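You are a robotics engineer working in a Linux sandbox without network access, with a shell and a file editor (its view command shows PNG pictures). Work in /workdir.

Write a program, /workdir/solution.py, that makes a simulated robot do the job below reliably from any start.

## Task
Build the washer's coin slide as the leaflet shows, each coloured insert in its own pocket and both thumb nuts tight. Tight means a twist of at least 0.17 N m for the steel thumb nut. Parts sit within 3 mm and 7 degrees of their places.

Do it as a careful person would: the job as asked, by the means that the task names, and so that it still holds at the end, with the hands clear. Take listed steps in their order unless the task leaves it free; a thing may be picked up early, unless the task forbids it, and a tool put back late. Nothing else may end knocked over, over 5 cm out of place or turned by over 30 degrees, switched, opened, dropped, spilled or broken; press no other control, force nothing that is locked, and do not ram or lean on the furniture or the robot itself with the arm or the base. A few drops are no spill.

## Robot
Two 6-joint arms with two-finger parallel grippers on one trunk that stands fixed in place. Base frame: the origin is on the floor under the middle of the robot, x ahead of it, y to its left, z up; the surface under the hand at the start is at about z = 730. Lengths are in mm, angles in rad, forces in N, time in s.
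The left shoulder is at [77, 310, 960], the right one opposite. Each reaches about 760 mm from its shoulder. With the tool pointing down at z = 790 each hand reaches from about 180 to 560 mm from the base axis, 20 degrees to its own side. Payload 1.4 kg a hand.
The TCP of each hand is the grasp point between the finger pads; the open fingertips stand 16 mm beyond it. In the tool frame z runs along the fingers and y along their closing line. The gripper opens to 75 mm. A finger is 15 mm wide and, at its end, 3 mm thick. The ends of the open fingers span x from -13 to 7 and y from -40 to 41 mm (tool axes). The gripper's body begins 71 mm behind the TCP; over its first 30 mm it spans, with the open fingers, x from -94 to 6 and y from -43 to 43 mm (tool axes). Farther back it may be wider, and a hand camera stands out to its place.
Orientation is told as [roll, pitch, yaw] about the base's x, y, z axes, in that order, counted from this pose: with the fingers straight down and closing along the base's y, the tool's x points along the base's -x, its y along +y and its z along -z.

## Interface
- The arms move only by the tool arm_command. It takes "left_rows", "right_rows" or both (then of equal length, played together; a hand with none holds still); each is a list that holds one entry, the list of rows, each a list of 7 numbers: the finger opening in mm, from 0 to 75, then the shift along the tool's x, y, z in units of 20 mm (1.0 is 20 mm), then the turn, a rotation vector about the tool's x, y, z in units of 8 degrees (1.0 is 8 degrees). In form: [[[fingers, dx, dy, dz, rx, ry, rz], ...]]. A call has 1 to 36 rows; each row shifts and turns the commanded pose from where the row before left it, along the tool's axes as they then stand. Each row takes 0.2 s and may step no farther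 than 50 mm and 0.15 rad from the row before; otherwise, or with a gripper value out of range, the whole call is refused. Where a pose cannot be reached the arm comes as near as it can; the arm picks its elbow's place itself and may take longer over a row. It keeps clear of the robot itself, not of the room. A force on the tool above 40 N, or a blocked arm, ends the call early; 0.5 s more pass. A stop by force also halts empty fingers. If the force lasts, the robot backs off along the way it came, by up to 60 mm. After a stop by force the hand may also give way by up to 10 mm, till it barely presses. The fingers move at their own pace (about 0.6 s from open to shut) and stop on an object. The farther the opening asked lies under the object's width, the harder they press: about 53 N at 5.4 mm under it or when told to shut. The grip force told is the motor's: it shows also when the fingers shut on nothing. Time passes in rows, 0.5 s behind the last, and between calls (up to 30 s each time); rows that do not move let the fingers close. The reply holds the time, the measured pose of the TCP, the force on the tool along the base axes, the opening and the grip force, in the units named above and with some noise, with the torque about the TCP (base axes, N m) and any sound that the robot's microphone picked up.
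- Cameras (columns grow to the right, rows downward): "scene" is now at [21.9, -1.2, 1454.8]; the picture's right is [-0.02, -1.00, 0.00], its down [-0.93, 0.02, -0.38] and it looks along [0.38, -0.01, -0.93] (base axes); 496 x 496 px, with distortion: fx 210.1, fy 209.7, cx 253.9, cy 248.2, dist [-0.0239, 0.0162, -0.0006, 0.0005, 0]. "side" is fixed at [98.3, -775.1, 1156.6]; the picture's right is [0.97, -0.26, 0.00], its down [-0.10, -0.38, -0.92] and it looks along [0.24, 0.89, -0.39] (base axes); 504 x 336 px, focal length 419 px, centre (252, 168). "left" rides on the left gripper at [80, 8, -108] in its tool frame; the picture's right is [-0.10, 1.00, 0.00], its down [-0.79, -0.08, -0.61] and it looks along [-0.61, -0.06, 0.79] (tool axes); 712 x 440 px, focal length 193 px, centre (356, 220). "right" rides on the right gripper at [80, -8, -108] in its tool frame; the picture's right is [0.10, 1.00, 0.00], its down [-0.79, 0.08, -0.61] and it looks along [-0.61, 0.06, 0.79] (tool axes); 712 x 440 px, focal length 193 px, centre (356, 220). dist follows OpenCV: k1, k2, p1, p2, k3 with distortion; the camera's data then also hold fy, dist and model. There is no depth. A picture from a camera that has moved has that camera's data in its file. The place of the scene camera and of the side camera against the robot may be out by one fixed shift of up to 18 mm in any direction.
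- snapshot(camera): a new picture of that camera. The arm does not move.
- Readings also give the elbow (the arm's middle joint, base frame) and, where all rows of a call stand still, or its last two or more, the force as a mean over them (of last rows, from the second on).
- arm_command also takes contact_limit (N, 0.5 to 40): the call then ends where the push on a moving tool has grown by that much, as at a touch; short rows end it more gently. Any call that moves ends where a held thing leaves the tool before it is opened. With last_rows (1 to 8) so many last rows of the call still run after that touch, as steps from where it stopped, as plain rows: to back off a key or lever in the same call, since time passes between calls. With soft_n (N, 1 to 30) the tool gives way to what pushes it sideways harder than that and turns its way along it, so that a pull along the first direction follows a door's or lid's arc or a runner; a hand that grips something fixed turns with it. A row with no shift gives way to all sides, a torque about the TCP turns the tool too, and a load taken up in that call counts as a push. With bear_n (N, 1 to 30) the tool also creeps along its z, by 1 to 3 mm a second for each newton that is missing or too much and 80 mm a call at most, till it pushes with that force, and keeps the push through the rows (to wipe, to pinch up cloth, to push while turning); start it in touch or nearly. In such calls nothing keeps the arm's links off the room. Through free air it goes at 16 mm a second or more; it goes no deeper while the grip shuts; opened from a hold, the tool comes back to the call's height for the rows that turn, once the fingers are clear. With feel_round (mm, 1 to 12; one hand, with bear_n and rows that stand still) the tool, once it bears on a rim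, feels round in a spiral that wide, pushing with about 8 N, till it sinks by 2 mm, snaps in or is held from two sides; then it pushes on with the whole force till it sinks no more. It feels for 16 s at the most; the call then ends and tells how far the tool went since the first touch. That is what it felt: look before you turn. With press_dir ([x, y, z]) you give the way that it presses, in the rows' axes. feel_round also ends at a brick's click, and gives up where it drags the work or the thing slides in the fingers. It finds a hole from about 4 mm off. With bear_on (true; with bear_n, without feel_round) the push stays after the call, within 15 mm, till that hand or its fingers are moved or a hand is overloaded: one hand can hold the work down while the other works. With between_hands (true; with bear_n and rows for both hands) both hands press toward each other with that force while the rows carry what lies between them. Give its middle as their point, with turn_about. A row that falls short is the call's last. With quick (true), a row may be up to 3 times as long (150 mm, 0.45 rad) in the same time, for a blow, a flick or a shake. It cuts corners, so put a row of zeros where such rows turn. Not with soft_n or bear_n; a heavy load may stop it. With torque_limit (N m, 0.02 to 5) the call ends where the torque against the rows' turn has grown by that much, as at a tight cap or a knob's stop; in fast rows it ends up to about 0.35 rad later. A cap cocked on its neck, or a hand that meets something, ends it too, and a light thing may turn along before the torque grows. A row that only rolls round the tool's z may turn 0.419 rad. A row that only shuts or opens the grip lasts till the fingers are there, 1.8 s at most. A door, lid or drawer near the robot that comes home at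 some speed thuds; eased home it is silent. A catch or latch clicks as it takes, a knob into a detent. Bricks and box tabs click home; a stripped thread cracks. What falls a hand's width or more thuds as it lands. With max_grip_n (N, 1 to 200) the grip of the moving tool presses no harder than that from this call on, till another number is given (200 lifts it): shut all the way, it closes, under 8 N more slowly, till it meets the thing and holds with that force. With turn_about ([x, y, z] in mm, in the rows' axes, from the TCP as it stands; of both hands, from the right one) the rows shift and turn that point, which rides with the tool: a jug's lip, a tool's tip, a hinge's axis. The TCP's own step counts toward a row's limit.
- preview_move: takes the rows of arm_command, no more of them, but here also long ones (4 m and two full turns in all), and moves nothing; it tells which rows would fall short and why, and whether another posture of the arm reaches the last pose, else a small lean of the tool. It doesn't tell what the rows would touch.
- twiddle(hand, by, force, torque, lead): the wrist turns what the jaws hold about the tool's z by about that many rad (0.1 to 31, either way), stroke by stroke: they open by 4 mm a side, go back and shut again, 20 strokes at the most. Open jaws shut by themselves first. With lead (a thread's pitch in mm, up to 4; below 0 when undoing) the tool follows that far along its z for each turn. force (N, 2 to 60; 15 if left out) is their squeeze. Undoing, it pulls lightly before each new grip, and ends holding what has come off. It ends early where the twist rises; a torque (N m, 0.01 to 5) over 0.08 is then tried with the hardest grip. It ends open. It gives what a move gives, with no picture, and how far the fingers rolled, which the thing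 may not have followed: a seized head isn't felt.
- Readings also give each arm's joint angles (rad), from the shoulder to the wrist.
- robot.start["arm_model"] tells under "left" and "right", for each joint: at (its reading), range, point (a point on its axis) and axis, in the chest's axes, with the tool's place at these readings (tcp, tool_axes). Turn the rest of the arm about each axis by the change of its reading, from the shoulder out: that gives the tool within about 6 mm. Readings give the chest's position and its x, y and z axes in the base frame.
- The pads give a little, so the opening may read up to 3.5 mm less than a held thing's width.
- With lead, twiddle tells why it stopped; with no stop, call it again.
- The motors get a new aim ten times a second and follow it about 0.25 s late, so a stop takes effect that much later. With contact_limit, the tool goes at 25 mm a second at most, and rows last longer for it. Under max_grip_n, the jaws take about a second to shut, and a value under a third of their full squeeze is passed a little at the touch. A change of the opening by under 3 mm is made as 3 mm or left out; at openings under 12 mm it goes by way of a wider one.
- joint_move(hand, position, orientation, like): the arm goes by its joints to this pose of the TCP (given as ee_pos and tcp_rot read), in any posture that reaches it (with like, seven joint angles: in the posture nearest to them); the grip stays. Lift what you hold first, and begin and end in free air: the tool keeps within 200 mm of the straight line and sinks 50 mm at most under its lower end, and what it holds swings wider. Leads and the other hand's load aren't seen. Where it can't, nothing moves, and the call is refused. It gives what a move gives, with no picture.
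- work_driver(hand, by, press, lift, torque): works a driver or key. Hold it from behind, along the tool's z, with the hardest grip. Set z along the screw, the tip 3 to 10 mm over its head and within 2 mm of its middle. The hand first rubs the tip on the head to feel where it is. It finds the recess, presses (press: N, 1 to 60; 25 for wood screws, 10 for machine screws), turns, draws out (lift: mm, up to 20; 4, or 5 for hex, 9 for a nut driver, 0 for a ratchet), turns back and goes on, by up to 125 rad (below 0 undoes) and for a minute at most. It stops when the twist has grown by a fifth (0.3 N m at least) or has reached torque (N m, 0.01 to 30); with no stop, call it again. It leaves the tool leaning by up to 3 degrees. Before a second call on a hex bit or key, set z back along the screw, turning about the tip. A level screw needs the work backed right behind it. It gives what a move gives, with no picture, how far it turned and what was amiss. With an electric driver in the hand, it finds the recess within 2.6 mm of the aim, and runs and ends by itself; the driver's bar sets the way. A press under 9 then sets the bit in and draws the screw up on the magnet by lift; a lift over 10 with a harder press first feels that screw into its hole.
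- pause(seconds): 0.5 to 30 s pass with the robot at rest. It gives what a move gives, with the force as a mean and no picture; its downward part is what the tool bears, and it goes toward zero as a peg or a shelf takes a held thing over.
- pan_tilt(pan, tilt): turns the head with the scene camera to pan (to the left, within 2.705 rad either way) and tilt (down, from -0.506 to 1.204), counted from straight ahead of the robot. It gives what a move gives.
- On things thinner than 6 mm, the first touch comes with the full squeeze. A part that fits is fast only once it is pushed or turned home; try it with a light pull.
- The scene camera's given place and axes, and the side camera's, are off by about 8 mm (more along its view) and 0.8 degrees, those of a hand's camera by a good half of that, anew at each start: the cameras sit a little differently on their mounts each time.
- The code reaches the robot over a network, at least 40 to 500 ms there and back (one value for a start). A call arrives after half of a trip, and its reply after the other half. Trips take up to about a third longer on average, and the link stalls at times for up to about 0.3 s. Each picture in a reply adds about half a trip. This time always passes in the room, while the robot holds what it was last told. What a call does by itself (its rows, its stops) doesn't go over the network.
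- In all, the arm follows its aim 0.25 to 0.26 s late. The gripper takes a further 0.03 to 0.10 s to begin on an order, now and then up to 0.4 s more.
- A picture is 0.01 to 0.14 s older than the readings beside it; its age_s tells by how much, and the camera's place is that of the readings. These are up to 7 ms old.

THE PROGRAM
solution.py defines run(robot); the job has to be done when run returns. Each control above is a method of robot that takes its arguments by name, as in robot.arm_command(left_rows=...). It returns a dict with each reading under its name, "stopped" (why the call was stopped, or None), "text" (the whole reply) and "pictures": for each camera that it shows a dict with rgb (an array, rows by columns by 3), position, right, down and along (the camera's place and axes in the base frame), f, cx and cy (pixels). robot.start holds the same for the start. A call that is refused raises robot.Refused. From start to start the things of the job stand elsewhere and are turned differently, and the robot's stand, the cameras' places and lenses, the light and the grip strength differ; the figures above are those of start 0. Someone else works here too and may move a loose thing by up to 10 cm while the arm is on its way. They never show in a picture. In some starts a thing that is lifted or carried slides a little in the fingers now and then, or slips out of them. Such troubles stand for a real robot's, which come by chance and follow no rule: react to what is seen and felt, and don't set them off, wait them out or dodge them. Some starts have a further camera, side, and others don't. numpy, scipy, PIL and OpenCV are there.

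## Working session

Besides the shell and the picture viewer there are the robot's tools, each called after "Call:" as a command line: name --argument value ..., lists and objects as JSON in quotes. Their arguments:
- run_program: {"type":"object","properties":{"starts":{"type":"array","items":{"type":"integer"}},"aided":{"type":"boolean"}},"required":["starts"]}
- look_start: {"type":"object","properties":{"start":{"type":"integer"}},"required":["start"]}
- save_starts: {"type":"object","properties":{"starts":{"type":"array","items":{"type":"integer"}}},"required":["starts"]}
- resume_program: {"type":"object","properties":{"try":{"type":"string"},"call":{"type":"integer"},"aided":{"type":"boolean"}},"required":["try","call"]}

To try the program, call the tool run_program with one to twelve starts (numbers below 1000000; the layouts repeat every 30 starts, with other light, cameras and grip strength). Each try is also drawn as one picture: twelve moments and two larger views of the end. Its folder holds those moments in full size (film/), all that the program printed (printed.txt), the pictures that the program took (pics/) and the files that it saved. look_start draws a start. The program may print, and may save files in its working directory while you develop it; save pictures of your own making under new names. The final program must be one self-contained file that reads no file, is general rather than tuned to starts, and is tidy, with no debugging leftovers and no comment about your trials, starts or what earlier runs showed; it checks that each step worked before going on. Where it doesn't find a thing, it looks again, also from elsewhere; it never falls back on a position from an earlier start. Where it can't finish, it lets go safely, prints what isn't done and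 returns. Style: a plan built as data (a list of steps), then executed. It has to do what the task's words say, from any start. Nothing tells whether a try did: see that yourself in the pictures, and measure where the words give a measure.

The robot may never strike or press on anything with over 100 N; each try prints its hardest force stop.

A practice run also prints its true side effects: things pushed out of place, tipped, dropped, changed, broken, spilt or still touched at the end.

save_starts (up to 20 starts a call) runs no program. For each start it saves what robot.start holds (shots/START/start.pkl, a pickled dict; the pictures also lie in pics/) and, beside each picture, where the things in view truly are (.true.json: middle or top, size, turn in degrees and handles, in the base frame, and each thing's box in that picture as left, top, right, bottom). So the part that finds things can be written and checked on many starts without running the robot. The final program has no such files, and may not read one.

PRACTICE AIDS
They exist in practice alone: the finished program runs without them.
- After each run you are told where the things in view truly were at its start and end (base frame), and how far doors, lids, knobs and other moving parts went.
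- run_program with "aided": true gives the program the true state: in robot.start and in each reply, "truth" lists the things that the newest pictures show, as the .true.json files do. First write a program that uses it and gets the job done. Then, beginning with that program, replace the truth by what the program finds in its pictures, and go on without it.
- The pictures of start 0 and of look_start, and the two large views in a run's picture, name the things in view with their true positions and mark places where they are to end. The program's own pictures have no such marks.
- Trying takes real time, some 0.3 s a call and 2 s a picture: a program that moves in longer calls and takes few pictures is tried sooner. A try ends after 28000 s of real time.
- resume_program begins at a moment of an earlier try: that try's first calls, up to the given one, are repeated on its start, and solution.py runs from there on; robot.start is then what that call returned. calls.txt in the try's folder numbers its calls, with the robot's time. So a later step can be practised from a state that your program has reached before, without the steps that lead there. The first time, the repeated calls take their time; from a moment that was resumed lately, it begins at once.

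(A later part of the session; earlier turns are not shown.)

```bash
cd /workdir && cat src/d_vision.py
```

```text
# ---------------------------------------------------------------- pictures

class Picture:
    """A picture with the pose of its camera: as told by the robot, and as worked out in the work frame."""

    numbers = itertools.count()

    def __init__(self, data):
        self.number = next(self.numbers)
        self.rgb = np.ascontiguousarray(data["rgb"])
        self.focal = np.array([data["f"], data.get("fy", data["f"])], float)
        self.centre = np.array([data["cx"], data["cy"]]) - 0.5
        self.distortion = data.get("dist")
        u, _, v = np.linalg.svd(np.column_stack([data["right"], data["down"], data["along"]]))
        self.told = pose(data["position"], u @ v)
        self.pose = self.told
        self.free = np.ones(self.rgb.shape[:2], np.uint8)
        self.thin_edges, self.wood = None, np.zeros(3)

    def pixels(self, local):
        """Where points given in the camera's own axes show."""
        flat = local[..., :2] / np.maximum(local[..., 2:], 1.0)
        if self.distortion is not None:
            r2 = np.minimum((flat * flat).sum(-1, keepdims=True), 3.0)
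            flat = flat * (1 + self.distortion[0] * r2 + self.distortion[1] * r2 * r2)
        return flat * self.focal + self.centre

    def project(self, points):
        return self.pixels((points - self.pose[:3, 3]) @ self.pose[:3, :3])

    def shows(self, pixels):
        return pick(self.free, pixels, cv2.INTER_NEAREST) > 0

    def around(self, point, radius):
        """The cut-out that shows a ball about the point, with its scale there in pixels per mm."""
        cut = copy.copy(self)
        corners = self.project(point + radius * np.array(list(product((-1, 1), repeat=3))))
        size = np.array(self.rgb.shape[1::-1])
        low = np.clip(corners.min(0) - 6, 0, size - 12).astype(int)
        high = np.clip(corners.max(0) + 6, low + 12, size).astype(int)
        cut.rgb, cut.free = (np.ascontiguousarray(a[low[1]:high[1], low[0]:high[0]]) for a in (self.rgb, self.free))
        cut.centre, cut.thin_edges = self.centre - low, None
        cut.scale = self.focal[0] / max((point - self.pose[:3, 3]) @ self.pose[:3, 2], 60)
        return cut

    def tints(self, pixels):
        """Redness, blueness and brightness at the pixels, against the board's wood."""
        r, g, b = np.moveaxis(np.log(pick(self.rgb, pixels).astype(np.float32) + 10), -1, 0)
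        return np.stack([r - g, b - g, g], -1) - self.wood

    def grain(self, blur):
        """Twice the direction across the picture's edges, as two channels, smeared over blur pixels."""
        if self.thin_edges is None:
            image = cv2.GaussianBlur(np.sqrt(255 * self.rgb.astype(np.float32) + 2000), (0, 0), 0.7)
            gx, gy = (cv2.Sobel(image, -1, dx, 1 - dx, scale=0.125) for dx in (1, 0))
            doubled = np.dstack([(gx * gx - gy * gy).sum(2), 2 * (gx * gy).sum(2)])
            size, angle = cv2.cartToPolar(doubled[..., 0].copy(), doubled[..., 1].copy())
            rows, columns = np.indices(size.shape, np.float32)
            dx, dy = np.cos(angle / 2), np.sin(angle / 2)
            ridge = np.all([size >= cv2.remap(size, columns + s * dx, rows + s * dy, cv2.INTER_LINEAR)
                            for s in (-1, 1)], 0)
            self.thin_edges = (doubled * (ridge * self.free / (size + 25))[..., None]).astype(np.float16)
        return cv2.GaussianBlur(self.thin_edges.astype(np.float32), (0, 0), blur) * (2.5 * blur)

    def mask(self, shape, T, margin):
        """Rules out the part of the picture that a shape, at T in the camera's axes, fills."""
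        self.free = np.zeros_like(self.free)
        self.free[margin:-margin, margin:-margin] = 1
        for _, corners, middle, _ in shape.solids:
            outline = cv2.convexHull(np.round(self.pixels(front_of(apply(T, corners)))).astype(np.int32))
            cv2.fillConvexPoly(self.free, outline, 0)
            cv2.polylines(self.free, [outline], True, 0, 2 * margin + 1)


def front_of(local, nearest=8.0):
    """Corners of a convex solid, cut off just before the camera's plane."""
    ahead, behind = local[local[:, 2] >= nearest], local[local[:, 2] < nearest]
    cuts = [a + (b - a) * (a[2] - nearest) / (a[2] - b[2]) for a in ahead for b in behind]
    return np.vstack([ahead] + cuts)


def pick(image, pixels, interpolation=cv2.INTER_LINEAR):
    """The image's values at pixels (..., 2); zero outside it."""
    flat = np.asarray(pixels, np.float32).reshape(-1, 2)
    padded = np.zeros((len(flat) // 256 + 1, 256, 2), np.float32)
    padded.reshape(-1, 2)[:len(flat)] = flat
    values = np.concatenate([cv2.remap(image, padded[i:i + 16384], None, interpolation)
                             for i in range(0, len(padded), 16384)])
    return values.reshape((-1,) + image.shape[2:])[:len(flat)].reshape(np.shape(pixels)[:-1] + image.shape[2:])


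class Outline:
    """The bits of a body's edges that one picture shows."""

    def __init__(self, picture, shape, T, others=(), reach=np.inf):
        eye = picture.pose[:3, 3]
        rows = shape.seen_from(apply(inv(T), eye))
        points = apply(T, rows[:, :3])
        keep = picture.shows(picture.project(points)) & (np.linalg.norm(points - eye, axis=1) < reach)
        for other, place in others:
            back = inv(place)
            keep[keep] = ~other.hides(apply(back, points[keep]), apply(back, eye), 0.7)
        self.picture, self.rows, self.share = picture, rows[keep], keep.mean()

    def template(self, T):
        """The bits of edge as points, with the grain that each should lie on, weighted by its length."""
        points = apply(T, self.rows[:, :3])
        along = (self.picture.project(points + 0.1 * self.rows[:, 3:6] @ T[:3, :3].T) - self.picture.project(points)) * 10
        x, y = unit(along).T
        return points, np.c_[y * y - x * x, -2 * x * y] * np.linalg.norm(along, axis=1, keepdims=True) * self.rows[:, 6:]

    def measure(self, T, pivot, spread):
        """Looks for the edges near where they should be.

        Gives the pixels that each bit moves per unit of a twist of the body, how far off it is, its weight,
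        and the length of edge that it stands for."""
        picture, camera = self.picture, self.picture.pose
        points = apply(T, self.rows[:, :3])
        local = (points - camera[:3, 3]) @ camera[:3, :3]
        pixels = picture.pixels(local)
        along = (picture.pixels(local + 0.1 * self.rows[:, 3:6] @ T[:3, :3].T @ camera[:3, :3]) - pixels) * 10
        extent = np.minimum(1.0, np.linalg.norm(along, axis=1) * self.rows[:, 6] / 2.5)
        along = unit(along)
        normal = np.c_[-along[:, 1], along[:, 0]]
        offset, strength = nearest_edge(picture.rgb, pixels, normal, along, spread)
        depth = np.maximum(local[:, 2:], 1.0)
        slope = np.c_[normal, -(normal * local[:, :2]).sum(1, keepdims=True) / depth] * picture.focal[0] / depth
        slope = slope @ camera[:3, :3].T
        weight = extent * np.minimum(strength / 20, 1) / (1 + (offset / (1.5 * spread)) ** 2) ** 2
        return np.c_[slope, np.cross(points - pivot, slope)], offset, weight, extent


def nearest_edge(rgb, pixels, normal, along, spread):
    """Offset along the normal, and strength, of the likeliest step in colour near each pixel."""
    reach = math.ceil(max(2.5, 2.5 * spread))
    offsets = np.arange(-reach - 1, reach + 1.1, 0.5)
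    line = pixels[:, None] + offsets[:, None] * normal[:, None]
    profile = sum(pick(rgb, line + s * along[:, None], cv2.INTER_CUBIC).astype(np.float32) for s in (-0.9, 0, 0.9))
    step = np.linalg.norm(profile[:, 2:] - profile[:, :-2], axis=2) / 3
    middle, offsets = step[:, 1:-1], offsets[2:-2]
    peak = (middle > step[:, 2:]) & (middle >= step[:, :-2]) & (middle > 5)
    score = peak * np.sqrt(middle) * np.exp(-0.5 * (offsets / (1.3 * spread)) ** 2)
    rows, best = np.arange(len(pixels)), score.argmax(1)
    a, b, c = step[rows, best], step[rows, best + 1], step[rows, best + 2]
    found = score[rows, best] > 0
    return found * (offsets[best] + 0.25 * (a - c) / np.minimum(a - 2 * b + c, -1e-6)), found * b


EDGE_NOISE = 0.9


def edge_equations(sightings, pivot, spread):
    """Normal equations of a twist that all the (outline, pose) pairs share, and the share of edge that fits."""
    J, offset, weight, extent = (np.concatenate(x) for x in
                                 zip(*(outline.measure(T, pivot, spread) for outline, T in sightings)))
    weighted = J.T * weight / max(EDGE_NOISE, spread) ** 2 / (1 + weight.sum() / len(sightings) / 150)
    return weighted @ J, weighted @ offset, (weight.sum() + 5) / (extent.sum() + 14)


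def spreads(widest):
    """Search widths in pixels, narrowing from the widest."""
    return [s for s in (8, 6, 4.5, 3.3, 2.4, 1.7, 1.2) if s <= widest] + [0.9, 0.6, 0.6]


def align_camera(picture, bodies, others, expected, doubt):
    """Moves the picture's camera so that the bodies' edges fit; doubt is the covariance of its expected pose."""
    pivot, prior = picture.pose[:3, 3].copy(), np.linalg.inv(doubt)
    for k, spread in enumerate(spreads(np.clip(2 * pixel_doubt(picture, doubt), 1.7, 3.3))):
        if k == 0 or (k % 3 == 0 and spread > 1):
            sightings = [(Outline(picture, shape, T, others + [b for b in bodies if b[1] is not T], 480), T)
                         for shape, T in bodies]
        H, b, fit = edge_equations(sightings, pivot, spread)
        step = np.linalg.solve(H + prior, -b - prior @ twist_between(picture.pose, expected, pivot))
        picture.pose = nudged(picture.pose, step, pivot)
    return H, -b - H @ step, fit


RANDOM = np.random.default_rng(0)


def climb(score, spread, rounds=14, count=300):
    """Random search for the vector that scores best, from zero, first within about the given spread."""
    mean, root = np.zeros(len(spread)), np.diag(spread)
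    for _ in range(rounds):
        tried = mean + RANDOM.standard_normal((count, len(spread))) @ root.T
        scores = score(tried)
        elite = tried[np.argsort(-scores)[:count // 8]]
        root = np.linalg.cholesky(0.75 * np.cov(elite.T) + 0.25 * root @ root.T)
        mean = elite.mean(0)
    return mean, scores.max()


def twisted(points, twists, pivot):
    """The points under each of the twists."""
    turns = Rotation.from_rotvec(twists[:, 3:]).as_matrix().astype(np.float32)
    return (points - pivot).astype(np.float32) @ turns.swapaxes(1, 2) + (pivot + twists[:, None, :3]).astype(np.float32)


# ---------------------------------------------------------------- finding the board

def inside(points, bounds, margin=0.0):
    x, y = points[..., 0], points[..., 1]
    return (x > bounds[0] + margin) & (x < bounds[1] - margin) & (y > bounds[2] + margin) & (y < bounds[3] - margin)


def board_pattern():
    """Points on the table, the board and the housing, with how warm and how green each should look."""
    coarse = np.array(list(product(np.arange(-251, 160, 17.0), np.arange(-436, 390, 17.0), [0.0])))
    fine = np.array(list(product(np.arange(-75, 76, 10.0), np.arange(-152, 125, 10.0), [7.9])))
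    points = np.vstack([coarse[~inside(coarse, PLINTH, -15)], fine])
    board, plinth, steel = inside(points, BOARD), inside(points, PLINTH), inside(points, HOUSING)
    points[:, 2] = np.select([steel, plinth, board], [FLOOR_Z, 7.9, 0], TABLE_Z)
    return points, np.c_[board & ~plinth, plinth & ~steel].astype(np.float32)


def match_board(picture, twists):
    """How well the colours of the board's pattern, under each twist of the work frame, agree with the picture."""
    if not hasattr(picture, "hues"):
        r, g, b = np.log(cv2.GaussianBlur(picture.rgb.astype(np.float32), (0, 0), 1.5) + 12).transpose(2, 0, 1)
        picture.hues = np.dstack([r - b, np.maximum(g - r - np.median(g - r), 0), picture.free.astype(np.float32)])
    points, expected = board_pattern()
    seen = pick(picture.hues, picture.project(twisted(points, twists, np.zeros(3))))
    weight = seen[..., 2:] / (seen[..., 2:].sum(1, keepdims=True) + 1e-6)
    a, b = (x - (weight * x).sum(1, keepdims=True) for x in (seen[..., :2], expected))
    agreement = (weight * a * b).sum(1) / np.sqrt((weight * a * a).sum(1) * (weight * b * b).sum(1) + 1e-9)
    return agreement @ [0.7, 0.3] * np.minimum(seen[..., 2].mean(1) * 5, 1)


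def locate_board(picture):
    """Pose of the work frame in the base frame, from the head's picture, and how well it agrees."""
    picture.pose = pose([-480, 0, -BOARD_HEIGHT]) @ picture.told
    grid = np.array(list(product(range(-200, 201, 25), range(-350, 351, 25), [0], [0], [0], (-0.2, 0, 0.2))), float)
    best = grid[np.concatenate([match_board(picture, part) for part in np.array_split(grid, 6)]).argmax()]
    level = np.eye(6)[[0, 1, 5]]
    step, agreement = climb(lambda v: match_board(picture, best + v @ level), [15, 15, 0.08], 8, 120)
    return pose([480, 0, BOARD_HEIGHT]) @ nudged(np.eye(4), best + step @ level, np.zeros(3)), agreement


def pixel_doubt(picture, doubt):
    return picture.focal[0] * math.sqrt(np.trace(doubt[:3, :3]) / 220 ** 2 + np.trace(doubt[3:, 3:])) / 1.6


def rough_camera_pose(picture, doubt):
    """Brings a hand camera's pose near enough for the edges to be fitted."""
    start, root, found = picture.pose, np.linalg.cholesky(doubt), np.zeros(6)
    lever = np.eye(6)
    lever[:3, 3:] = np.cross(np.eye(3), -start[:3, 3]).T
    to_twist, width = -(lever @ root).T, pixel_doubt(picture, doubt)
    for blur in (b for b in (9.0, 4.5, 2.2) if b < width):
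        points, expected = Outline(picture, FIXTURE, np.eye(4), reach=480).template(np.eye(4))
        keep = slice(None, None, len(points) // 400 + 1)
        points, expected, grain, now = points[keep], expected[keep], picture.grain(blur), found
        expected = (expected / (np.linalg.norm(expected, axis=1).sum() + 1e-9)).astype(np.float32).ravel()

        def score(v):
            seen = np.clip(pick(grain, picture.project(twisted(points, v @ to_twist, np.zeros(3)))), -1, 1)
            hues = match_board(picture, v @ to_twist) if blur > 8 else 0
            return seen.reshape(len(v), -1) @ expected + hues - 0.004 * ((now + v) ** 2).sum(1)

        step = climb(score, np.full(6, min(1.0, 3 * blur / width)), 12, 240)[0]
        found = found + step
        picture.pose = inv(nudged(np.eye(4), step @ to_twist, np.zeros(3))) @ picture.pose


def locate_fingers(pictures, mount, opening):
    """Where the camera truly sits on the gripper, from the still outline of the fingers in several pictures."""
    blend = copy.copy(pictures[0])
    grey = np.mean([p.rgb.mean(2) for p in pictures], 0)
    blend.rgb = np.repeat(np.sqrt(255 * grey).astype(np.uint8)[..., None], 3, 2)
    blend.pose, blend.free = mount, np.ones_like(blend.free)
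    outline = Outline(blend, gripper_shape(opening), np.eye(4))
    outline.rows = gripper_shape(opening).edges[:, :7]
    points, pivot = outline.rows[:, :3], mount[:3, 3]
    along = unit(blend.project(points + outline.rows[:, 3:6]) - blend.project(points))
    outward = np.c_[along[:, 1], -along[:, 0]] * -np.sign(points[:, 1:2])
    tips = np.where(points[:, 2] > 11, 3.0, 1.0)
    spread, found = np.r_[[5.0] * 3, [0.008] * 3], np.zeros(6)
    for blur, share in ((3.0, 1.0), (1.0, 0.3)):
        image = cv2.GaussianBlur(np.log(grey + 5).astype(np.float32), (0, 0), blur)

        def score(v):
            pixels = blend.project(twisted(points, -found - v, pivot))
            contrast = pick(image, pixels + blur * outward) - pick(image, pixels - blur * outward)
            return contrast @ tips / tips.sum() - 0.002 * (((found + v) / spread) ** 2).sum(1)

        found = found + climb(score, share * spread)[0]
    blend.pose, prior = nudged(mount, found, pivot), np.diag(spread ** -2)
    for width in spreads(1.2):
        H, b, fit = edge_equations([(outline, np.eye(4))], pivot, width)
        step = np.linalg.solve(H + prior, -b - prior @ twist_between(blend.pose, mount, pivot))
        blend.pose = nudged(blend.pose, step, pivot)
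    return twist_between(blend.pose, mount, pivot), H, fit
```

```bash
cd /workdir && cat src/e_arm.py src/f_views.py
```

```text
# ---------------------------------------------------------------- what the readings mean

LINK_WEIGHTS = np.array([11.8, 9.8, 4.4, 3.9, 7.4])
NO_LOAD = 0.0, np.zeros(3)


def weight_torques(hand, q, load):
    """The torques (N m) on the joints from the arm's own weight, and from a load (N, point on the tool)."""
    T, points, axes = chain(hand, q)
    centres = np.vstack([(points[1:4] + points[2:5]) / 2, apply(T, [[-44, 0, -146], [-40, 0, -90], load[1]])])
    levers = np.triu((np.cross(centres - points[:, None], -UP) * axes[:, None]).sum(2), -1) / 1000
    return levers[:, :5] @ LINK_WEIGHTS, levers[:, 5] * load[0]


class Calibration:
    """Where an arm's tool and camera truly are in the work frame, learnt from the camera's pictures.

    Its errors are: a twist of the arm's foot, a twist of the camera's mount, and for each joint
    an offset and a sag under torque. A stance is the joint angles and the torques on them."""

    SPREAD = np.r_[[20] * 3, [0.03] * 3, [4.5] * 3, [0.008] * 3, [0.05] * 6, [0.001, 0.002, 0.003, 0.01, 0.01, 0.01]]
    SLOP = np.diag(np.r_[[0.35] * 3, [0.0012] * 3] ** 2)
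    HEADING_SLOP = 0.0015
    FINGER_SLOP = np.diag(np.r_[[1.0] * 3, [0.003] * 3] ** 2)

    def __init__(self, hand, board, fingers=(np.zeros(6), np.zeros((6, 6)))):
        self.hand, self.board = hand, board
        self.sightings = {}
        self.fingers = fingers[0], np.linalg.solve(np.eye(6) + fingers[1] @ self.FINGER_SLOP, fingers[1])
        self.adopt(0 * self.SPREAD)
        self.solve()

    def adopt(self, errors):
        self.errors, self.offsets = errors, errors[12:18]
        self.foot = apply(inv(self.board), [60.0, 300.0 * SIDE[self.hand], 960.0])
        self.base, self.local = nudged(inv(self.board), errors[:6], self.foot), HOME
        self.mount = nudged(CAMERA_MOUNT[self.hand], errors[6:12], CAMERA_MOUNT[self.hand][:3, 3])

    def stance(self, q, load):
        return q, sum(weight_torques(self.hand, q, load))

    def tool(self, stance):
        return self.local @ self.base @ forward(self.hand, stance[0] + self.offsets + self.errors[18:] * stance[1])

    def camera(self, stance):
        """The camera's pose, and how it twists with each of the errors."""
        q, torques = stance
        T, points, axes = chain(self.hand, q + self.offsets + self.errors[18:] * torques)
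        T, points, axes = self.base @ T, apply(self.base, points), axes @ self.base[:3, :3].T
        camera = T @ self.mount
        foot = np.eye(6)
        foot[:3, 3:] = np.cross(np.eye(3), camera[:3, 3] - self.foot - self.errors[:3]).T
        joints = np.vstack([np.cross(axes, camera[:3, 3] - points).T, axes.T])
        return camera, np.hstack([foot, np.kron(np.eye(2), T[:3, :3]), joints, joints * torques])

    def expect(self, stance):
        """The camera's pose and its covariance."""
        camera, J = self.camera(stance)
        return camera, J @ self.covariance @ J.T + 2 * self.slop(J)

    def slop(self, J):
        return self.SLOP + np.outer(J[:, 12], J[:, 12]) * self.HEADING_SLOP ** 2

    def trust(self, picture):
        """For as long as the arm stays near, its tool is taken to be where this picture shows it."""
        self.local = picture.pose @ inv(self.camera(picture.stance)[0])

    def learn(self, picture, H, b):
        """Takes in where a picture shows the camera to be: H and b are the normal equations at that pose."""
        soften = np.linalg.inv(np.eye(6) + H @ self.slop(self.camera(picture.stance)[1]))
        self.sightings[picture.number] = picture.stance, picture.pose, soften @ H, soften @ b
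        self.solve()

    def solve(self):
        for _ in range(3):
            H = np.diag(self.SPREAD ** -2)
            b = -H @ self.errors
            H[6:12, 6:12] += self.fingers[1]
            b[6:12] += self.fingers[1] @ (self.fingers[0] - self.errors[6:12])
            for stance, seen, own_H, own_b in self.sightings.values():
                camera, J = self.camera(stance)
                miss = twist_between(camera, seen, seen[:3, 3])
                trust = 1 / (1 + miss @ own_H @ miss / 30) if len(self.sightings) > 4 and _ else 1
                H += trust * J.T @ own_H @ J
                b += trust * J.T @ (own_b - own_H @ miss)
            self.covariance = np.linalg.inv(H)
            self.adopt(self.errors + self.covariance @ b)

    def reach(self, poses):
        """Rough joint readings for tool poses, and the room that they leave to the joints' limits."""
        return inverse(self.hand, inv(self.local @ self.base) @ poses, self.offsets)

    def aim(self, T, load):
        q, torques = self.stance(self.reach(T)[0], load)
        return q - self.errors[18:] * torques


# ---------------------------------------------------------------- moving an arm
# Friction stops each joint short of its command, by a lag that grows with the torque that the joint bears.

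IDLE_LAGS = np.array([[-11, -8, -8, -12, -13, -13], [10, 4, 4, 13, 13, 12]]) / 1000
LOAD_LAGS = np.array([[0, -2.6, -2.2, -5.5, -18, 0], [0, 1.9, 1.6, 4.5, 16, 0]]) / 1000
PLAY = np.array([3.4, 1.5, 0.8, 1.0, 2.0, 1.3]) / 1000
STEP_NOISE = np.array([1.7, 3.0, 7.0, 3.5, 2.0, 2.0]) / 1000
STIFFNESS = np.array([80.0, 80.0, 80.0, 5.0, 5.0, 5.0])
LATE_ROWS = np.array([0.0, 0.0, 0.0, 1.1, 1.1, 1.1])
READING_WEIGHTS = np.r_[[0.15] * 3, [0.0007] * 3] ** -2
JOINT_SETS = np.array(list(product((0, 1), repeat=6)))[1:]
TRACE = []


class Arm:
    """Moves one arm in the work frame."""

    def __init__(self, robot, hand):
        self.robot, self.hand = robot, hand
        self.model = Calibration(hand, pose([480, 0, BOARD_HEIGHT]))
        self.opening, self.load = FULL_OPENING, NO_LOAD
        self.extra_lags, self.usual_fit = np.zeros((2, 6)), 0.6
        self.command, self.q = None, np.full(6, 9.0)
        self.read(robot.start)

    def read(self, reply):
        self.reply, self.width = reply, reply[self.hand + "_gripper_width"]
        q = np.array(reply[self.hand + "_joint angles"])[[0, 1, 3, 4, 5, 6]]
        turn = Rotation.from_euler("xyz", reply[self.hand + "_tcp_rot"]).as_matrix() @ TOOL_DOWN
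        self.refine(q, pose(reply[self.hand + "_ee_pos"], turn))

    def refine(self, q, told):
        """Works out the joint angles from their readings, a reading of the tool's pose and the motors' play."""
        J = jacobian(self.hand, q)
        miss, weighted = twist_between(told, forward(self.hand, q), told[:3, 3]), J.T * READING_WEIGHTS
        self.reading = q + np.linalg.solve(weighted @ J + READING_WEIGHTS[-1] * np.eye(6), weighted @ miss)
        lean = np.zeros(6)
        if self.command is not None:
            back, forth = self.lags(q)
            lean = np.clip((2 * (self.command - self.reading) - back - forth) / (forth - back), -1.2, 1.2)
            lean[0] = math.tanh(3 * lean[0])
        heading, self.q = self.q[0], self.reading - PLAY * lean
        if abs(self.reading[0] - heading) < PLAY[0] + 0.0004:
            self.q[0] = heading

    def lags(self, q):
        """The lag of each joint, going backward and forward."""
        own, borne = weight_torques(self.hand, q, self.load)
        return IDLE_LAGS + LOAD_LAGS * np.abs(own + borne) - borne / STIFFNESS + self.extra_lags

    def stance(self):
        return self.model.stance(self.q, self.load)

    def tool(self):
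        return self.model.tool(self.stance())

    def recommand(self):
        """Gives the arm a fresh command where it stands, so that the command is known again."""
        self.extra_lags -= self.extra_lags.mean(0)
        self.command = np.clip(self.q + self.lags(self.q).mean(0), JOINT_LOW + 0.01, JOINT_HIGH - 0.01)
        T = forward(self.hand, self.command)
        angles = Rotation.from_matrix(T[:3, :3] @ TOOL_DOWN).as_euler("xyz")
        self.read(self.robot.joint_move(hand=self.hand, position=T[:3, 3].tolist(), orientation=angles.tolist(),
                                        like=np.insert(self.command, 2, 0).tolist()))

    def span(self, a, b):
        """The length of a step between joint angles, in rows of the greatest size."""
        speed = jacobian(self.hand, (a + b) / 2) @ (b - a)
        return max(np.linalg.norm(speed[:3]) / 48, np.linalg.norm(speed[3:]) / 0.143, np.abs(b - a).max() / 0.25)

    def send(self, commands, **options):
        """Plays a list of joint commands; tells whether all of them ran."""
        rows, last = [], self.command
        for q in np.clip(commands, JOINT_LOW + 0.002, JOINT_HIGH - 0.002):
            poses = [forward(self.hand, x) for x in np.linspace(last, q, int(self.span(last, q)) + 2)]
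            for step in (inv(a) @ b for a, b in zip(poses, poses[1:])):
                rows.append(np.r_[self.opening, step[:3, 3] / 20, rotvec(step[:3, :3]) / (8 * DEG)].round(6).tolist())
            last = q
        self.command = last
        for first in range(0, len(rows), 36):
            reply = self.robot.arm_command(**{self.hand + "_rows": [rows[first:first + 36]]}, **options)
            if reply["stopped"] or any("out of reach" in key for key in reply):
                self.command = None
                break
        self.read(reply)
        return self.command is not None

    def follow(self, way, pace, rest=2):
        """Leads the joints along a way, by about pace mm a row; joints that stay are left slack."""
        if self.command is None:
            self.recommand()
        way = np.vstack([self.q, way])
        lengths = np.cumsum([0] + [48 * self.span(a, b) + 1e-6 for a, b in zip(way, way[1:])])
        count = int(lengths[-1] / pace) + 2
        count += 2 * (pace > 12)
        speeds = np.minimum(np.minimum(np.arange(count) + 1, (np.arange(count)[::-1] + 1) ** 2 * min(1, 9 / pace)), 2.4)
        path = np.array([np.interp(np.cumsum(speeds) / speeds.sum() * lengths[-1], lengths, x) for x in way.T]).T
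        commands, sense, reached = [], np.zeros(6), self.q
        for q, step in zip(path, np.diff(np.vstack([self.q, path]), axis=0)):
            moving = np.abs(q - reached) > 0.0006
            sense, reached = np.where(moving, np.sign(q - reached), sense), np.where(moving, q, reached)
            back, forth = self.lags(q)
            held = q + (back + forth) / 2 + sense * (forth - back) / 2
            commands.append(held + LATE_ROWS * step)
        return self.send(commands + [held] * rest)

    def learn_lags(self, start, end):
        """Takes in how far the joints stopped from the end of a gentle move in free air."""
        asked = np.sign(end - start) * (np.abs(end - start) > 0.001)
        surprise = np.clip(end - self.q, -0.012, 0.012) * (asked != 0)
        surprise = np.where(np.abs(self.q - start) > 0.0012, surprise, surprise + 0.002 * asked)
        self.extra_lags += surprise * (0.35 + 0.15 * asked * [[-1], [1]])

    def line(self, goal, pace=8.0, free=True):
        """Moves the tool straight to a pose."""
        start, q = self.tool(), self.q
        twist = twist_between(goal, start, start[:3, 3])
        way = [self.model.aim(nudged(start, s * twist, start[:3, 3]), self.load) for s in np.arange(1, 7) / 6]
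        done = self.follow(way, pace)
        if done and free:
            self.learn_lags(q, way[-1])
        return done

    def miss(self, goal, point):
        """The twist from the tool to the goal, about a point given in the tool's axes."""
        T = self.tool()
        return twist_between(goal, T, apply(T, point))

    def nudge(self, goal, point, tolerances, free=True, pace=3.5):
        """A short, fine move of a point on the tool, made with those joints that add the least noise."""
        T, start = self.tool(), self.q
        J = np.kron(np.eye(2), self.model.base[:3, :3]) @ jacobian(self.hand, self.q + self.model.offsets)
        J[:3] += np.cross(J[3:].T, T[:3, :3] @ point).T
        J, miss = J / tolerances[:, None], self.miss(goal, point) / tolerances
        A = J * JOINT_SETS[:, None]
        steps = np.linalg.solve(A.swapaxes(1, 2) @ A + 30 * np.eye(6), (miss @ A)[..., None])[..., 0]
        costs = ((steps @ J.T - miss) ** 2).sum(1) + 0.7 * ((A * STEP_NOISE) ** 2).sum((1, 2))
        end = start + steps[costs.argmin()]
        done = self.follow([end], pace, 3)
        if done and free:
            self.learn_lags(start, end)
        return done

    def settle(self, goal, point, tolerances, tries=6):
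        """Nudges till the point is within the tolerances (x, y, z and three turns) of its place."""
        for left in range(tries, -1, -1):
            TRACE.append(self.miss(goal, point))
            if np.abs(self.miss(goal, point) / tolerances).max() < 1:
                return True
            if not left or not self.nudge(goal, point, tolerances):
                return False

    def travel(self, goal, terrain, points, clearance=15.0):
        """Goes to a tool pose by the joints, rising over whatever is in the way."""
        self.model.local = HOME
        start, end = self.model.reach(np.array([self.tool(), goal]))[0]
        poses = np.array([self.model.base @ forward(self.hand, q + self.model.offsets)
                          for q in np.linspace(start, end, int(2.5 * self.span(start, end)) + 3)])
        needed = poses[:, 2, 3] + terrain.depth(poses, points, 2) + clearance
        level = np.linspace(poses[0, 2, 3], poses[-1, 2, 3], len(poses))
        needed = np.max([np.pad(needed, 2, "edge")[k:k + len(poses)] for k in range(5)] + [level], 0)
        poses[:, 2, 3] = np.minimum(np.maximum.accumulate(needed), np.maximum.accumulate(needed[::-1])[::-1])
        return self.follow([self.model.aim(T, self.load) for T in list(poses) + [goal]], 36.0)

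    def snapshot(self):
        """A picture of the hand's camera, posed as the readings suggest."""
        picture = Picture(self.robot.snapshot(camera=self.hand)["pictures"][self.hand])
        self.refine(self.reading, picture.told @ inv(CAMERA_MOUNT[self.hand]))
        picture.hand, picture.stance, picture.opening = self.hand, self.stance(), round(self.width)
        return picture


# ---------------------------------------------------------------- choosing where to look from

def sight_lines(cameras, points, sample, terrain):
    """Direction from each camera to each point, and how sharply it shows there (0 where it is hidden)."""
    rays = (points - cameras[:, None, :3, 3]).astype(np.float32)
    local = rays @ cameras[:, :3, :3].astype(np.float32)
    distance = np.linalg.norm(rays, axis=2)
    visible = sample.shows(sample.pixels(local)) & (local[..., 2] > 0.5 * distance)
    directions = rays / distance[..., None]
    for back in (22, 32, 45, 65):
        passing = points.astype(np.float32) - back * directions
        visible &= terrain.heights[cells(passing)] < passing[..., 2]
    return directions, visible * np.minimum(-1.6 * directions[..., 2], 1) / np.maximum(distance / 170, 1) ** 3


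def choose_views(arm, terrain, points, pictures, count, lowest):
    """Tool poses whose pictures add most to what the given ones show of the points.

    With no list of pictures, each view is to show all the points, well within its frame."""
    foot, poses = arm.model.foot, []
    low, high = points[:, :2].min(0) - [160, 110], points[:, :2].max(0) + [20, 110]
    turns = np.array([tool_turn(yaw, tilt) for yaw, tilt in product((-1.4, -0.7, 0, 0.7, 1.4), (-0.3, 0.05, 0.4, 0.7))])
    for x, y, z in product(np.arange(low[0], high[0], 40), np.arange(low[1], high[1], 40), (lowest, lowest + 45)):
        poses.append(np.tile(pose([x, y, z]), (len(turns), 1, 1)))
        poses[-1][:, :3, :3] = rz(math.atan2(y - foot[1], x - foot[0])) @ turns
    poses = np.concatenate(poses)
    q, room = arm.model.reach(poses)
    good = (room > 0.12) & (q[:, 0] < 1.0) & (q[:, 2] < 2.65)
    good[good] = terrain.depth(poses[good], gripper_points(FULL_OPENING), 2) < -0.4 * lowest
    poses, q = poses[good], q[good]
    if not len(poses):
        return []
    sample = Picture(arm.robot.start["pictures"][arm.hand])
    sample.mask(gripper_shape(FULL_OPENING), inv(arm.model.mount), 40 if pictures is None else 16)
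    directions, sharpness = sight_lines(poses @ arm.model.mount, points, sample, terrain)
    known = np.tile(0.03 * np.eye(3), (len(points), 1, 1))

    def take_in(d, s):
        known[:] += s[:, None, None] * (np.eye(3) - d[:, :, None] * d[:, None, :])

    for picture in pictures or []:
        take_in(*(x[0] for x in sight_lines(picture.pose[None], points, picture, terrain)))
    chosen = []
    for _ in range(count):
        doubt = np.linalg.inv(known).astype(np.float32)
        along = (directions.swapaxes(0, 1) @ doubt * directions.swapaxes(0, 1)).sum(2).T
        gain = np.log1p(sharpness * (np.trace(doubt, axis1=1, axis2=2) - along)).sum(1)
        novelty = np.min([np.linalg.norm(q - q[k], axis=1) for k in chosen] + [np.full(len(q), 1.5)], 0)
        chosen.append((gain * (novelty + (0.3 if pictures is None else 3))).argmax())
        if pictures is not None:
            take_in(directions[chosen[-1]], sharpness[chosen[-1]])
    ordered, last = [], arm.q
    while chosen:
        ordered.append(chosen.pop(np.abs(q[chosen] - last).max(1).argmin()))
        last = q[ordered[-1]]
    return list(poses[ordered])
```

```bash
cd /workdir && cat src/g_find.py src/h_bench.py src/x_dev.py
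```

```text
# ---------------------------------------------------------------- finding parts

def locate_leaflet(pictures):
    """Pose of the leaflet, whose paper is brighter than what lies around it."""
    corners, following = LEAFLET_OUTLINE, np.roll(LEAFLET_OUTLINE, -1, 0)
    border = np.linspace(corners, following, 14)[1:-1]
    inward = unit(np.roll(following, -1, 0) - following)
    T, level = pose([180, 0, TABLE_Z]), np.eye(6)[[0, 1, 5]]
    for gap, spread in ((45, [30, 60, 0.08]), (14, [15, 20, 0.05]), (4, [5, 6, 0.02])):
        pairs = apply(T, np.array([border + gap * inward, border - gap * inward]).reshape(-1, 3))

        def score(v):
            total, points = 0, twisted(pairs, v @ level, T[:3, 3]).reshape(len(v), 2, -1, 3)
            for picture in pictures:
                pixels = picture.project(points)
                light = np.log(pick(picture.rgb, pixels)[..., 2] + 10.0)
                total += (np.clip(light[:, 0] - light[:, 1], -0.2, 0.2) * picture.shows(pixels).all(1)).sum(1)
            return total

        T = nudged(T, climb(score, spread, 8, 100)[0] @ level, T[:3, 3])
    return T


def best_pictures(pictures, point, terrain, count):
    """The pictures that show a point best, from different sides."""
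    lines = [sight_lines(p.pose[None], point[None], p, terrain) for p in pictures]
    directions, sharpness = np.array([d[0, 0] for d, _ in lines]), np.array([s[0, 0] for _, s in lines]) ** 0.6
    chosen = []
    while len(chosen) < count and sharpness.max() > 0:
        k = sharpness.argmax()
        chosen.append(pictures[k])
        sharpness = sharpness * np.minimum(np.linalg.norm(directions - directions[k], axis=1) / 0.6, 1)
    return chosen


def clearance(kind, T, heights):
    points = apply(T, kind.points)
    return (points[:, 2] - heights[cells(points)]).min()


def levelled(kind, T):
    """The nearest pose in which the part could lie on a level surface."""
    up = T[2, :3]
    if kind.is_round:
        out = unit([up[0] + 1e-9, up[1], 0])
        options = [UP, -UP] + [rest[2, 2] * UP + math.hypot(*rest[2, :2]) * out for rest, _ in kind.rests]
    else:
        options = np.vstack([np.eye(3), -np.eye(3)])
    nearest = T[:3, :3] @ max(options, key=lambda v: v @ up)
    axis = np.cross(nearest, UP)
    return nudged(T, np.r_[0, 0, 0, unit(axis) * math.asin(np.linalg.norm(axis))], apply(T, kind.middle))


class Closeup:
    """What several pictures show around one place; poses of a kind of part are tried against them."""

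    def __init__(self, kind, pictures, point, reach, others, terrain):
        self.kind, self.point, self.reach, self.heights = kind, point, reach, terrain.supports
        self.cuts = [picture.around(point, 0.8 * kind.radius + reach) for picture in pictures]
        self.others = others
        self.grains = {}

    def outlines(self, T):
        outlines = (Outline(cut, self.kind.shape, T, self.others) for cut in self.cuts)
        return [outline for outline in outlines if len(outline.rows) > 3]

    def scorer(self, T, blur, outlines):
        """A function that tells how well the edges fit under twists of the pose T; blur is in mm."""
        terms, pivot, total = [], apply(T, self.kind.middle), 1e-6
        for outline in outlines:
            cut = outline.picture
            if (cut, blur) not in self.grains:
                self.grains[cut, blur] = np.clip(cut.grain(max(blur * cut.scale, 0.8)), -1, 1)
            points, expected = outline.template(T)
            step = len(points) // 90 + 1
            terms.append((cut, points[::step], step * expected[::step].astype(np.float32).ravel()))
            total += np.linalg.norm(expected, axis=1).sum() / max(outline.share, 0.5) ** 0.5

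        def score(twists):
            return sum((pick(self.grains[cut, blur], cut.project(twisted(points, twists, pivot)))
                       .reshape(len(twists), -1) @ expected for cut, points, expected in terms),
                       np.zeros(len(twists))) / total

        return score

    def tint(self, T, outlines):
        middle = apply(T, self.kind.middle)
        return np.median([np.median(o.picture.tints(o.picture.project(0.6 * apply(T, o.rows[:, :3]) + 0.4 * middle)), 0)
                          for o in outlines], 0)

    def sweep(self, rest, headings):
        """The best place and heading for a part that lies in one way."""
        kind, step = self.kind, max(2.4, self.kind.radius / 12)
        side = np.arange(-self.reach, self.reach + 0.1, step)
        shifts = np.array([[x, y, 0] for x, y in product(side, side) if math.hypot(x, y) < 1.15 * self.reach])
        found = []
        for heading in np.linspace(0, headings, int(headings * kind.radius / (2.6 * step)) + 1, endpoint=False):
            T = pose(self.point, rz(heading) @ rest) @ pose(-kind.middle)
            points = apply(T, kind.points)
            low = points[points[:, 2] < points[:, 2].min() + 3]
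            ground = self.heights[cells(low[::len(low) // 24 + 1] + shifts[:, None])] - points[:, 2].min()
            levels = np.c_[ground.max(1), ground.mean(1)].T
            T[2, 3] += levels[1].mean()
            twists = np.zeros((2, len(shifts), 6))
            twists[..., :2], twists[..., 2] = shifts[:, :2], levels - levels[1].mean()
            twists = np.vstack([twists[0], twists[1][levels[0] > levels[1] + 1.5]])
            scores = self.scorer(T, 0.8 * step, self.outlines(T))(twists)
            found.append((scores.max(), pose(twists[scores.argmax(), :3]) @ T))
        return sorted(found, key=lambda x: -x[0])

    def home_in(self, T, spread):
        """Improves a pose that may be off by about spread mm."""
        while spread > 1.2:
            scale = np.r_[spread, spread, 0.7 * spread, [1.2 * spread / self.kind.radius] * 3]
            score = self.scorer(T, round(0.7 * spread, 1), self.outlines(T))
            step = climb(lambda v: score(v) - 0.003 * ((v / scale) ** 2).sum(1), scale, 7, 100)[0]
            T, spread = nudged(T, step, apply(T, self.kind.middle)), spread / 2.2
        return T

    def align(self, T, doubt, widest=1.7, start=None):
        """Fits the edges; T is the expected pose and doubt its covariance."""
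        pivot, prior, found = apply(T, self.kind.middle), np.linalg.inv(doubt), T if start is None else start
        for k, spread in enumerate(spreads(widest)):
            if k % 3 == 0:
                outlines = self.outlines(found)
            if not outlines:
                return Part(self.kind, T, doubt)
            H, b, _ = edge_equations([(outline, found) for outline in outlines], pivot, spread)
            found = nudged(found, np.linalg.solve(H + prior, b - prior @ twist_between(found, T, pivot)), pivot)
        part = Part(self.kind, found, np.linalg.inv(H + prior))
        part.edge_fit, part.tint = self.scorer(found, 0.5, outlines)(np.zeros((1, 6)))[0], self.tint(found, outlines)
        part.fit = part.edge_fit * self.kind.likeness(part.tint) ** 0.5
        return part

    def rest(self, T):
        """Fits the pose of a part that lies on something, level if the pictures agree."""
        kind = self.kind
        free = self.align(T, np.diag(np.r_[[2.0] * 3, [2.5 / kind.radius] * 3] ** 2))
        level = levelled(kind, free.T)
        level[2, 3] -= clearance(kind, level, self.heights)
        if np.linalg.norm(apply(level, kind.points) - apply(free.T, kind.points), axis=1).max() < 4.5:
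            flat = self.align(level, np.diag(np.r_[2, 2, 0.1, np.array([0.1, 0.1, 2.5]) / kind.radius] ** 2))
            if flat.fit > 0.9 * free.fit:
                return flat
        free.fit *= 0.95 / (1 + (max(abs(clearance(kind, free.T, self.heights)) - 2, 0) / 3) ** 2)
        return free

    def either_way(self, part):
        """The part, or the turn of it that fits better."""
        return max([part] + [self.rest(part.T @ turn) for turn in self.kind.lookalikes], key=lambda p: p.fit)

    def search(self):
        """The likeliest pose of a part here."""
        found = sorted((x for rest in self.kind.rests for x in self.sweep(*rest)[:2]), key=lambda x: -x[0])
        spread = max(2.4, self.kind.radius / 12)
        parts = [self.rest(self.home_in(T, spread)) for score, T in found[:3] if score >= 0.85 * found[0][0]]
        return max(parts, key=lambda part: part.fit, default=Part(self.kind, HOME))


def loose_edges(picture, bodies):
    """How densely the picture shows edges that none of the known bodies accounts for."""
    unexplained = np.ones_like(picture.free)
    for shape, T in bodies:
        rows = shape.seen_from(apply(inv(T), picture.pose[:3, 3]))
        ends = apply(T, rows[:, None, :3] + rows[:, None, 3:6] * rows[:, None, 6:] * [[-0.6], [0.6]])
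        ends = ends[((ends - picture.pose[:3, 3]) @ picture.pose[:3, 2]).min(1) > 20]
        cv2.polylines(unexplained, list(np.round(picture.project(ends)).astype(np.int32)), False, 0, 3)
    strength = np.linalg.norm(picture.grain(0.4), axis=2)
    picture.thin_edges = None
    return cv2.GaussianBlur(unexplained * np.clip(2 * strength - 0.4, 0, 1), (0, 0), 4)


class Clues:
    """Colours and loose edges that the pictures show just over the surfaces of a region."""

    STEP = 4.0

    def __init__(self, pictures, bounds, bodies, terrain):
        axes = [np.arange(*bounds[k:k + 2], self.STEP) for k in (0, 2)]
        points = raised(np.array(list(product(*axes))), 0)
        points[:, 2] = terrain.heights[cells(points)] + 7
        self.points = points.reshape(len(axes[0]), -1, 3)
        self.weights = np.array([sight_lines(p.pose[None], points, p, terrain)[1][0] for p in pictures]) ** 0.6
        self.weights *= (points[:, 2] < 80) / (self.weights.sum(0) + 0.1)
        self.tints = np.array([p.tints(p.project(points)) for p in pictures])
        self.edges = np.sqrt([pick(loose_edges(p, bodies), p.project(points)) for p in pictures])

    def places(self, kind, taken):
        """Where a part of a kind may lie, the likeliest place first."""
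        colour, edges = (cv2.GaussianBlur((self.weights * x).sum(0).reshape(self.points.shape[:2]), (0, 0),
                                          kind.radius / 3.5 / self.STEP)
                         for x in (kind.likeness(self.tints), self.edges))
        promise = colour * edges ** 2
        for part in taken:
            promise[part.kind.shape.holds(apply(inv(part.T), self.points), 9)] = 0
        while promise.max() > 0:
            point = self.points.reshape(-1, 3)[promise.argmax()]
            yield point, promise.max()
            promise[np.linalg.norm((self.points - point)[..., :2], axis=2) < max(14, kind.radius / 2)] = 0


# ---------------------------------------------------------------- what is known of the bench

class Unfinished(Exception):
    """The job can't go on."""



SCATTER = (-250.0, 170.0, -400.0, 370.0)
SURPRISE = np.diag(np.r_[[6.0] * 3, [0.012] * 3] ** 2)
FIXTURE_HEIGHTS = height_map([(FIXTURE, HOME)])
UNEXPLORED = [(Shape(50.0).box(*SCATTER, 0, 45, edges=()), HOME)]
UNEXPLORED += [(LEAFLET, pose([135, y, TABLE_Z])) for y in (-80, 80)]


def spots(bounds, step, height):
    """A grid of points at a height over the fixture."""
    points = np.array(list(product(np.arange(*bounds[:2], step), np.arange(*bounds[2:], step), [height])), float)
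    points[:, 2] += FIXTURE_HEIGHTS[cells(points)]
    return points


LOG = []


def overlap(a, b):
    return any(p.kind.shape.holds(apply(inv(p.T) @ q.T, 0.7 * q.kind.points + 0.3 * q.kind.middle), -1).any()
               for p, q in ((a, b), (b, a)))


class Bench:
    """The arms, the parts and the pictures of them, all in the work frame."""

    def __init__(self, robot):
        self.robot = robot
        self.arms = [Arm(robot, hand) for hand in SIDE]
        self.parts, self.pictures, self.obstacles = [], [], UNEXPLORED
        self.active = None

    def bodies(self, *left_out):
        return [(FIXTURE, HOME)] + [part.body() for part in self.parts if part.resting and part not in left_out]

    def terrain(self, *left_out):
        deck = (DECK, inv(self.arms[0].model.board))
        return Terrain(height_map(self.bodies(*left_out)[1:] + self.obstacles + [deck], FIXTURE_HEIGHTS))

    def park(self, arm):
        """Takes an arm out to its own side."""
        place = pose([230, 480 * SIDE[arm.hand], 960], tool_turn(0.8 * SIDE[arm.hand]))
        arm.travel(arm.model.base @ place, self.terrain(), gripper_points(FULL_OPENING), 40)
        self.active = None

    def use(self, arm):
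        """Only one arm is over the board at a time."""
        if self.active not in (None, arm):
            self.park(self.active)
        self.active = arm

    def find_board(self, data):
        board, agreement = locate_board(Picture(data))
        for arm in self.arms:
            arm.model = Calibration(arm.hand, board)
        return agreement

    def localise(self, arm, picture, caution=2.0):
        """Fits a picture's camera to the fixture, and lets the arm's calibration learn from it."""
        expected, doubt = arm.model.expect(picture.stance)
        picture.mask(gripper_shape(picture.opening), inv(arm.model.mount), 4)
        best = 0.3, expected, None
        for handicap, wide in ((0, caution * doubt), (0.08, caution * doubt + SURPRISE)):
            picture.pose = expected
            rough_camera_pose(picture, wide)
            H, b, fit = align_camera(picture, [(FIXTURE, HOME)], self.bodies()[1:], expected, wide)
            best = max(best, (fit - handicap, picture.pose, (H, b)), key=lambda x: x[0])
            if fit > 0.85 * arm.usual_fit:
                break
        (picture.fit, picture.pose, equations), picture.thin_edges = best, None
        if equations:
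            arm.model.learn(picture, *equations)

    def tour(self, arm, views):
        self.use(arm)
        terrain, pictures = self.terrain(), []
        for view in views:
            arm.travel(view, terrain, gripper_points(FULL_OPENING), 30)
            pictures.append(arm.snapshot())
        return pictures

    def calibrate(self, arm):
        """Shows the fixture to an arm's camera from several postures."""
        features = np.vstack([spots(PLINTH, 35, 3), spots(BOARD, 110, 3)])
        pictures = []
        for lowest in (165, 190, 150):
            pictures += self.tour(arm, choose_views(arm, self.terrain(), features, None, 5, lowest))
            twist, H, _ = locate_fingers(pictures, CAMERA_MOUNT[arm.hand], FULL_OPENING)
            for _ in range(3):
                arm.model = Calibration(arm.hand, arm.model.board, (twist, H))
                for k in RANDOM.permutation(len(pictures)):
                    self.localise(arm, pictures[k], 3.0)
                fits = np.sort([picture.fit for picture in pictures])
                if fits[len(fits) // 4] > 0.45:
                    arm.usual_fit = np.median(fits)
                    self.pictures += pictures
                    return
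        raise Unfinished("the %s hand's camera did not recognise the housing" % arm.hand)

    def discover(self, wanted, bounds, pictures):
        """Searches a region of the pictures for parts of the wanted kinds; gives the kinds still missing."""
        missing, clues = [], None
        for kind in dict.fromkeys(wanted):
            terrain, found, count = self.terrain(), [], wanted.count(kind)
            clues = clues or Clues(pictures, bounds, self.bodies(), terrain)
            for k, (point, promise) in enumerate(clues.places(kind, self.parts)):
                if k >= 2 * count + 6 or (k > count and sum(part.fit > 0.4 for part in found) >= count):
                    break
                closeup = Closeup(kind, best_pictures(pictures, point, terrain, 6), point, max(12, kind.radius / 2.5),
                                  self.bodies(), terrain)
                part = closeup.search()
                if part.fit > 0.15:
                    part = closeup.either_way(part)
                    rivals = [other for other in found if overlap(part, other)]
                    if all(part.fit > other.fit for other in rivals) and not any(overlap(part, p) for p in self.parts):
                        found = [other for other in found if other not in rivals] + [part]
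                LOG.append((kind, point, promise, part))
            found = [part for part in sorted(found, key=lambda p: -p.fit)[:count] if part.fit > 0.2]
            self.parts += found
            missing += [kind] * (count - len(found))
            if kind.radius > 50:
                clues = None
        return missing

    def explore(self):
        """Finds the board, calibrates the arms and takes pictures of all the places where parts may lie."""
        self.find_board(self.robot.start["pictures"]["scene"])
        for arm in self.arms:
            self.park(arm)
        self.find_board(self.robot.snapshot(camera="scene")["pictures"]["scene"])
        for arm in self.arms:
            self.calibrate(arm)
            points = spots(SCATTER, 30, 12)
            points = points[points[:, 1] * SIDE[arm.hand] > -60]
            for picture in self.tour(arm, choose_views(arm, self.terrain(), points, self.pictures, 7, 105)):
                self.localise(arm, picture)
                self.pictures.append(picture)


import pickle, time
class Spy:
    """dev: wraps the robot and logs calls"""
    def __init__(s,r): s._r=r; s.start=r.start; s.Refused=r.Refused; s.calls=[]; s.truth=r.start.get('truth'); s.arms={}
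    def __getattr__(s,n):
        f=getattr(s._r,n)
        def g(**kw):
            t=time.time(); r=f(**kw)
            if isinstance(r,dict):
                s.calls.append((n,kw,{k:v for k,v in r.items() if k not in('pictures','truth')},time.time()-t))
                if r.get('truth'): s.truth=r['truth']
                if r.get('stopped') or any('out of reach' in k for k in r): print('STOP',len(s.calls),n,r.get('stopped'),[(k,v) for k,v in r.items() if 'out of reach' in k])
            return r
        return g
MOVES=[]
_send=Arm.send
def send(self,commands,**o):
    q0=self.q.copy();c0=self.command.copy();r=_send(self,commands,**o)
    MOVES.append(dict(hand=self.hand,q0=q0,c0=c0,cs=np.array(commands),q=self.q.copy(),ok=r,t=self.reply['t'],load=self.load,rd=self.reading.copy()));return r
Arm.send=send
```

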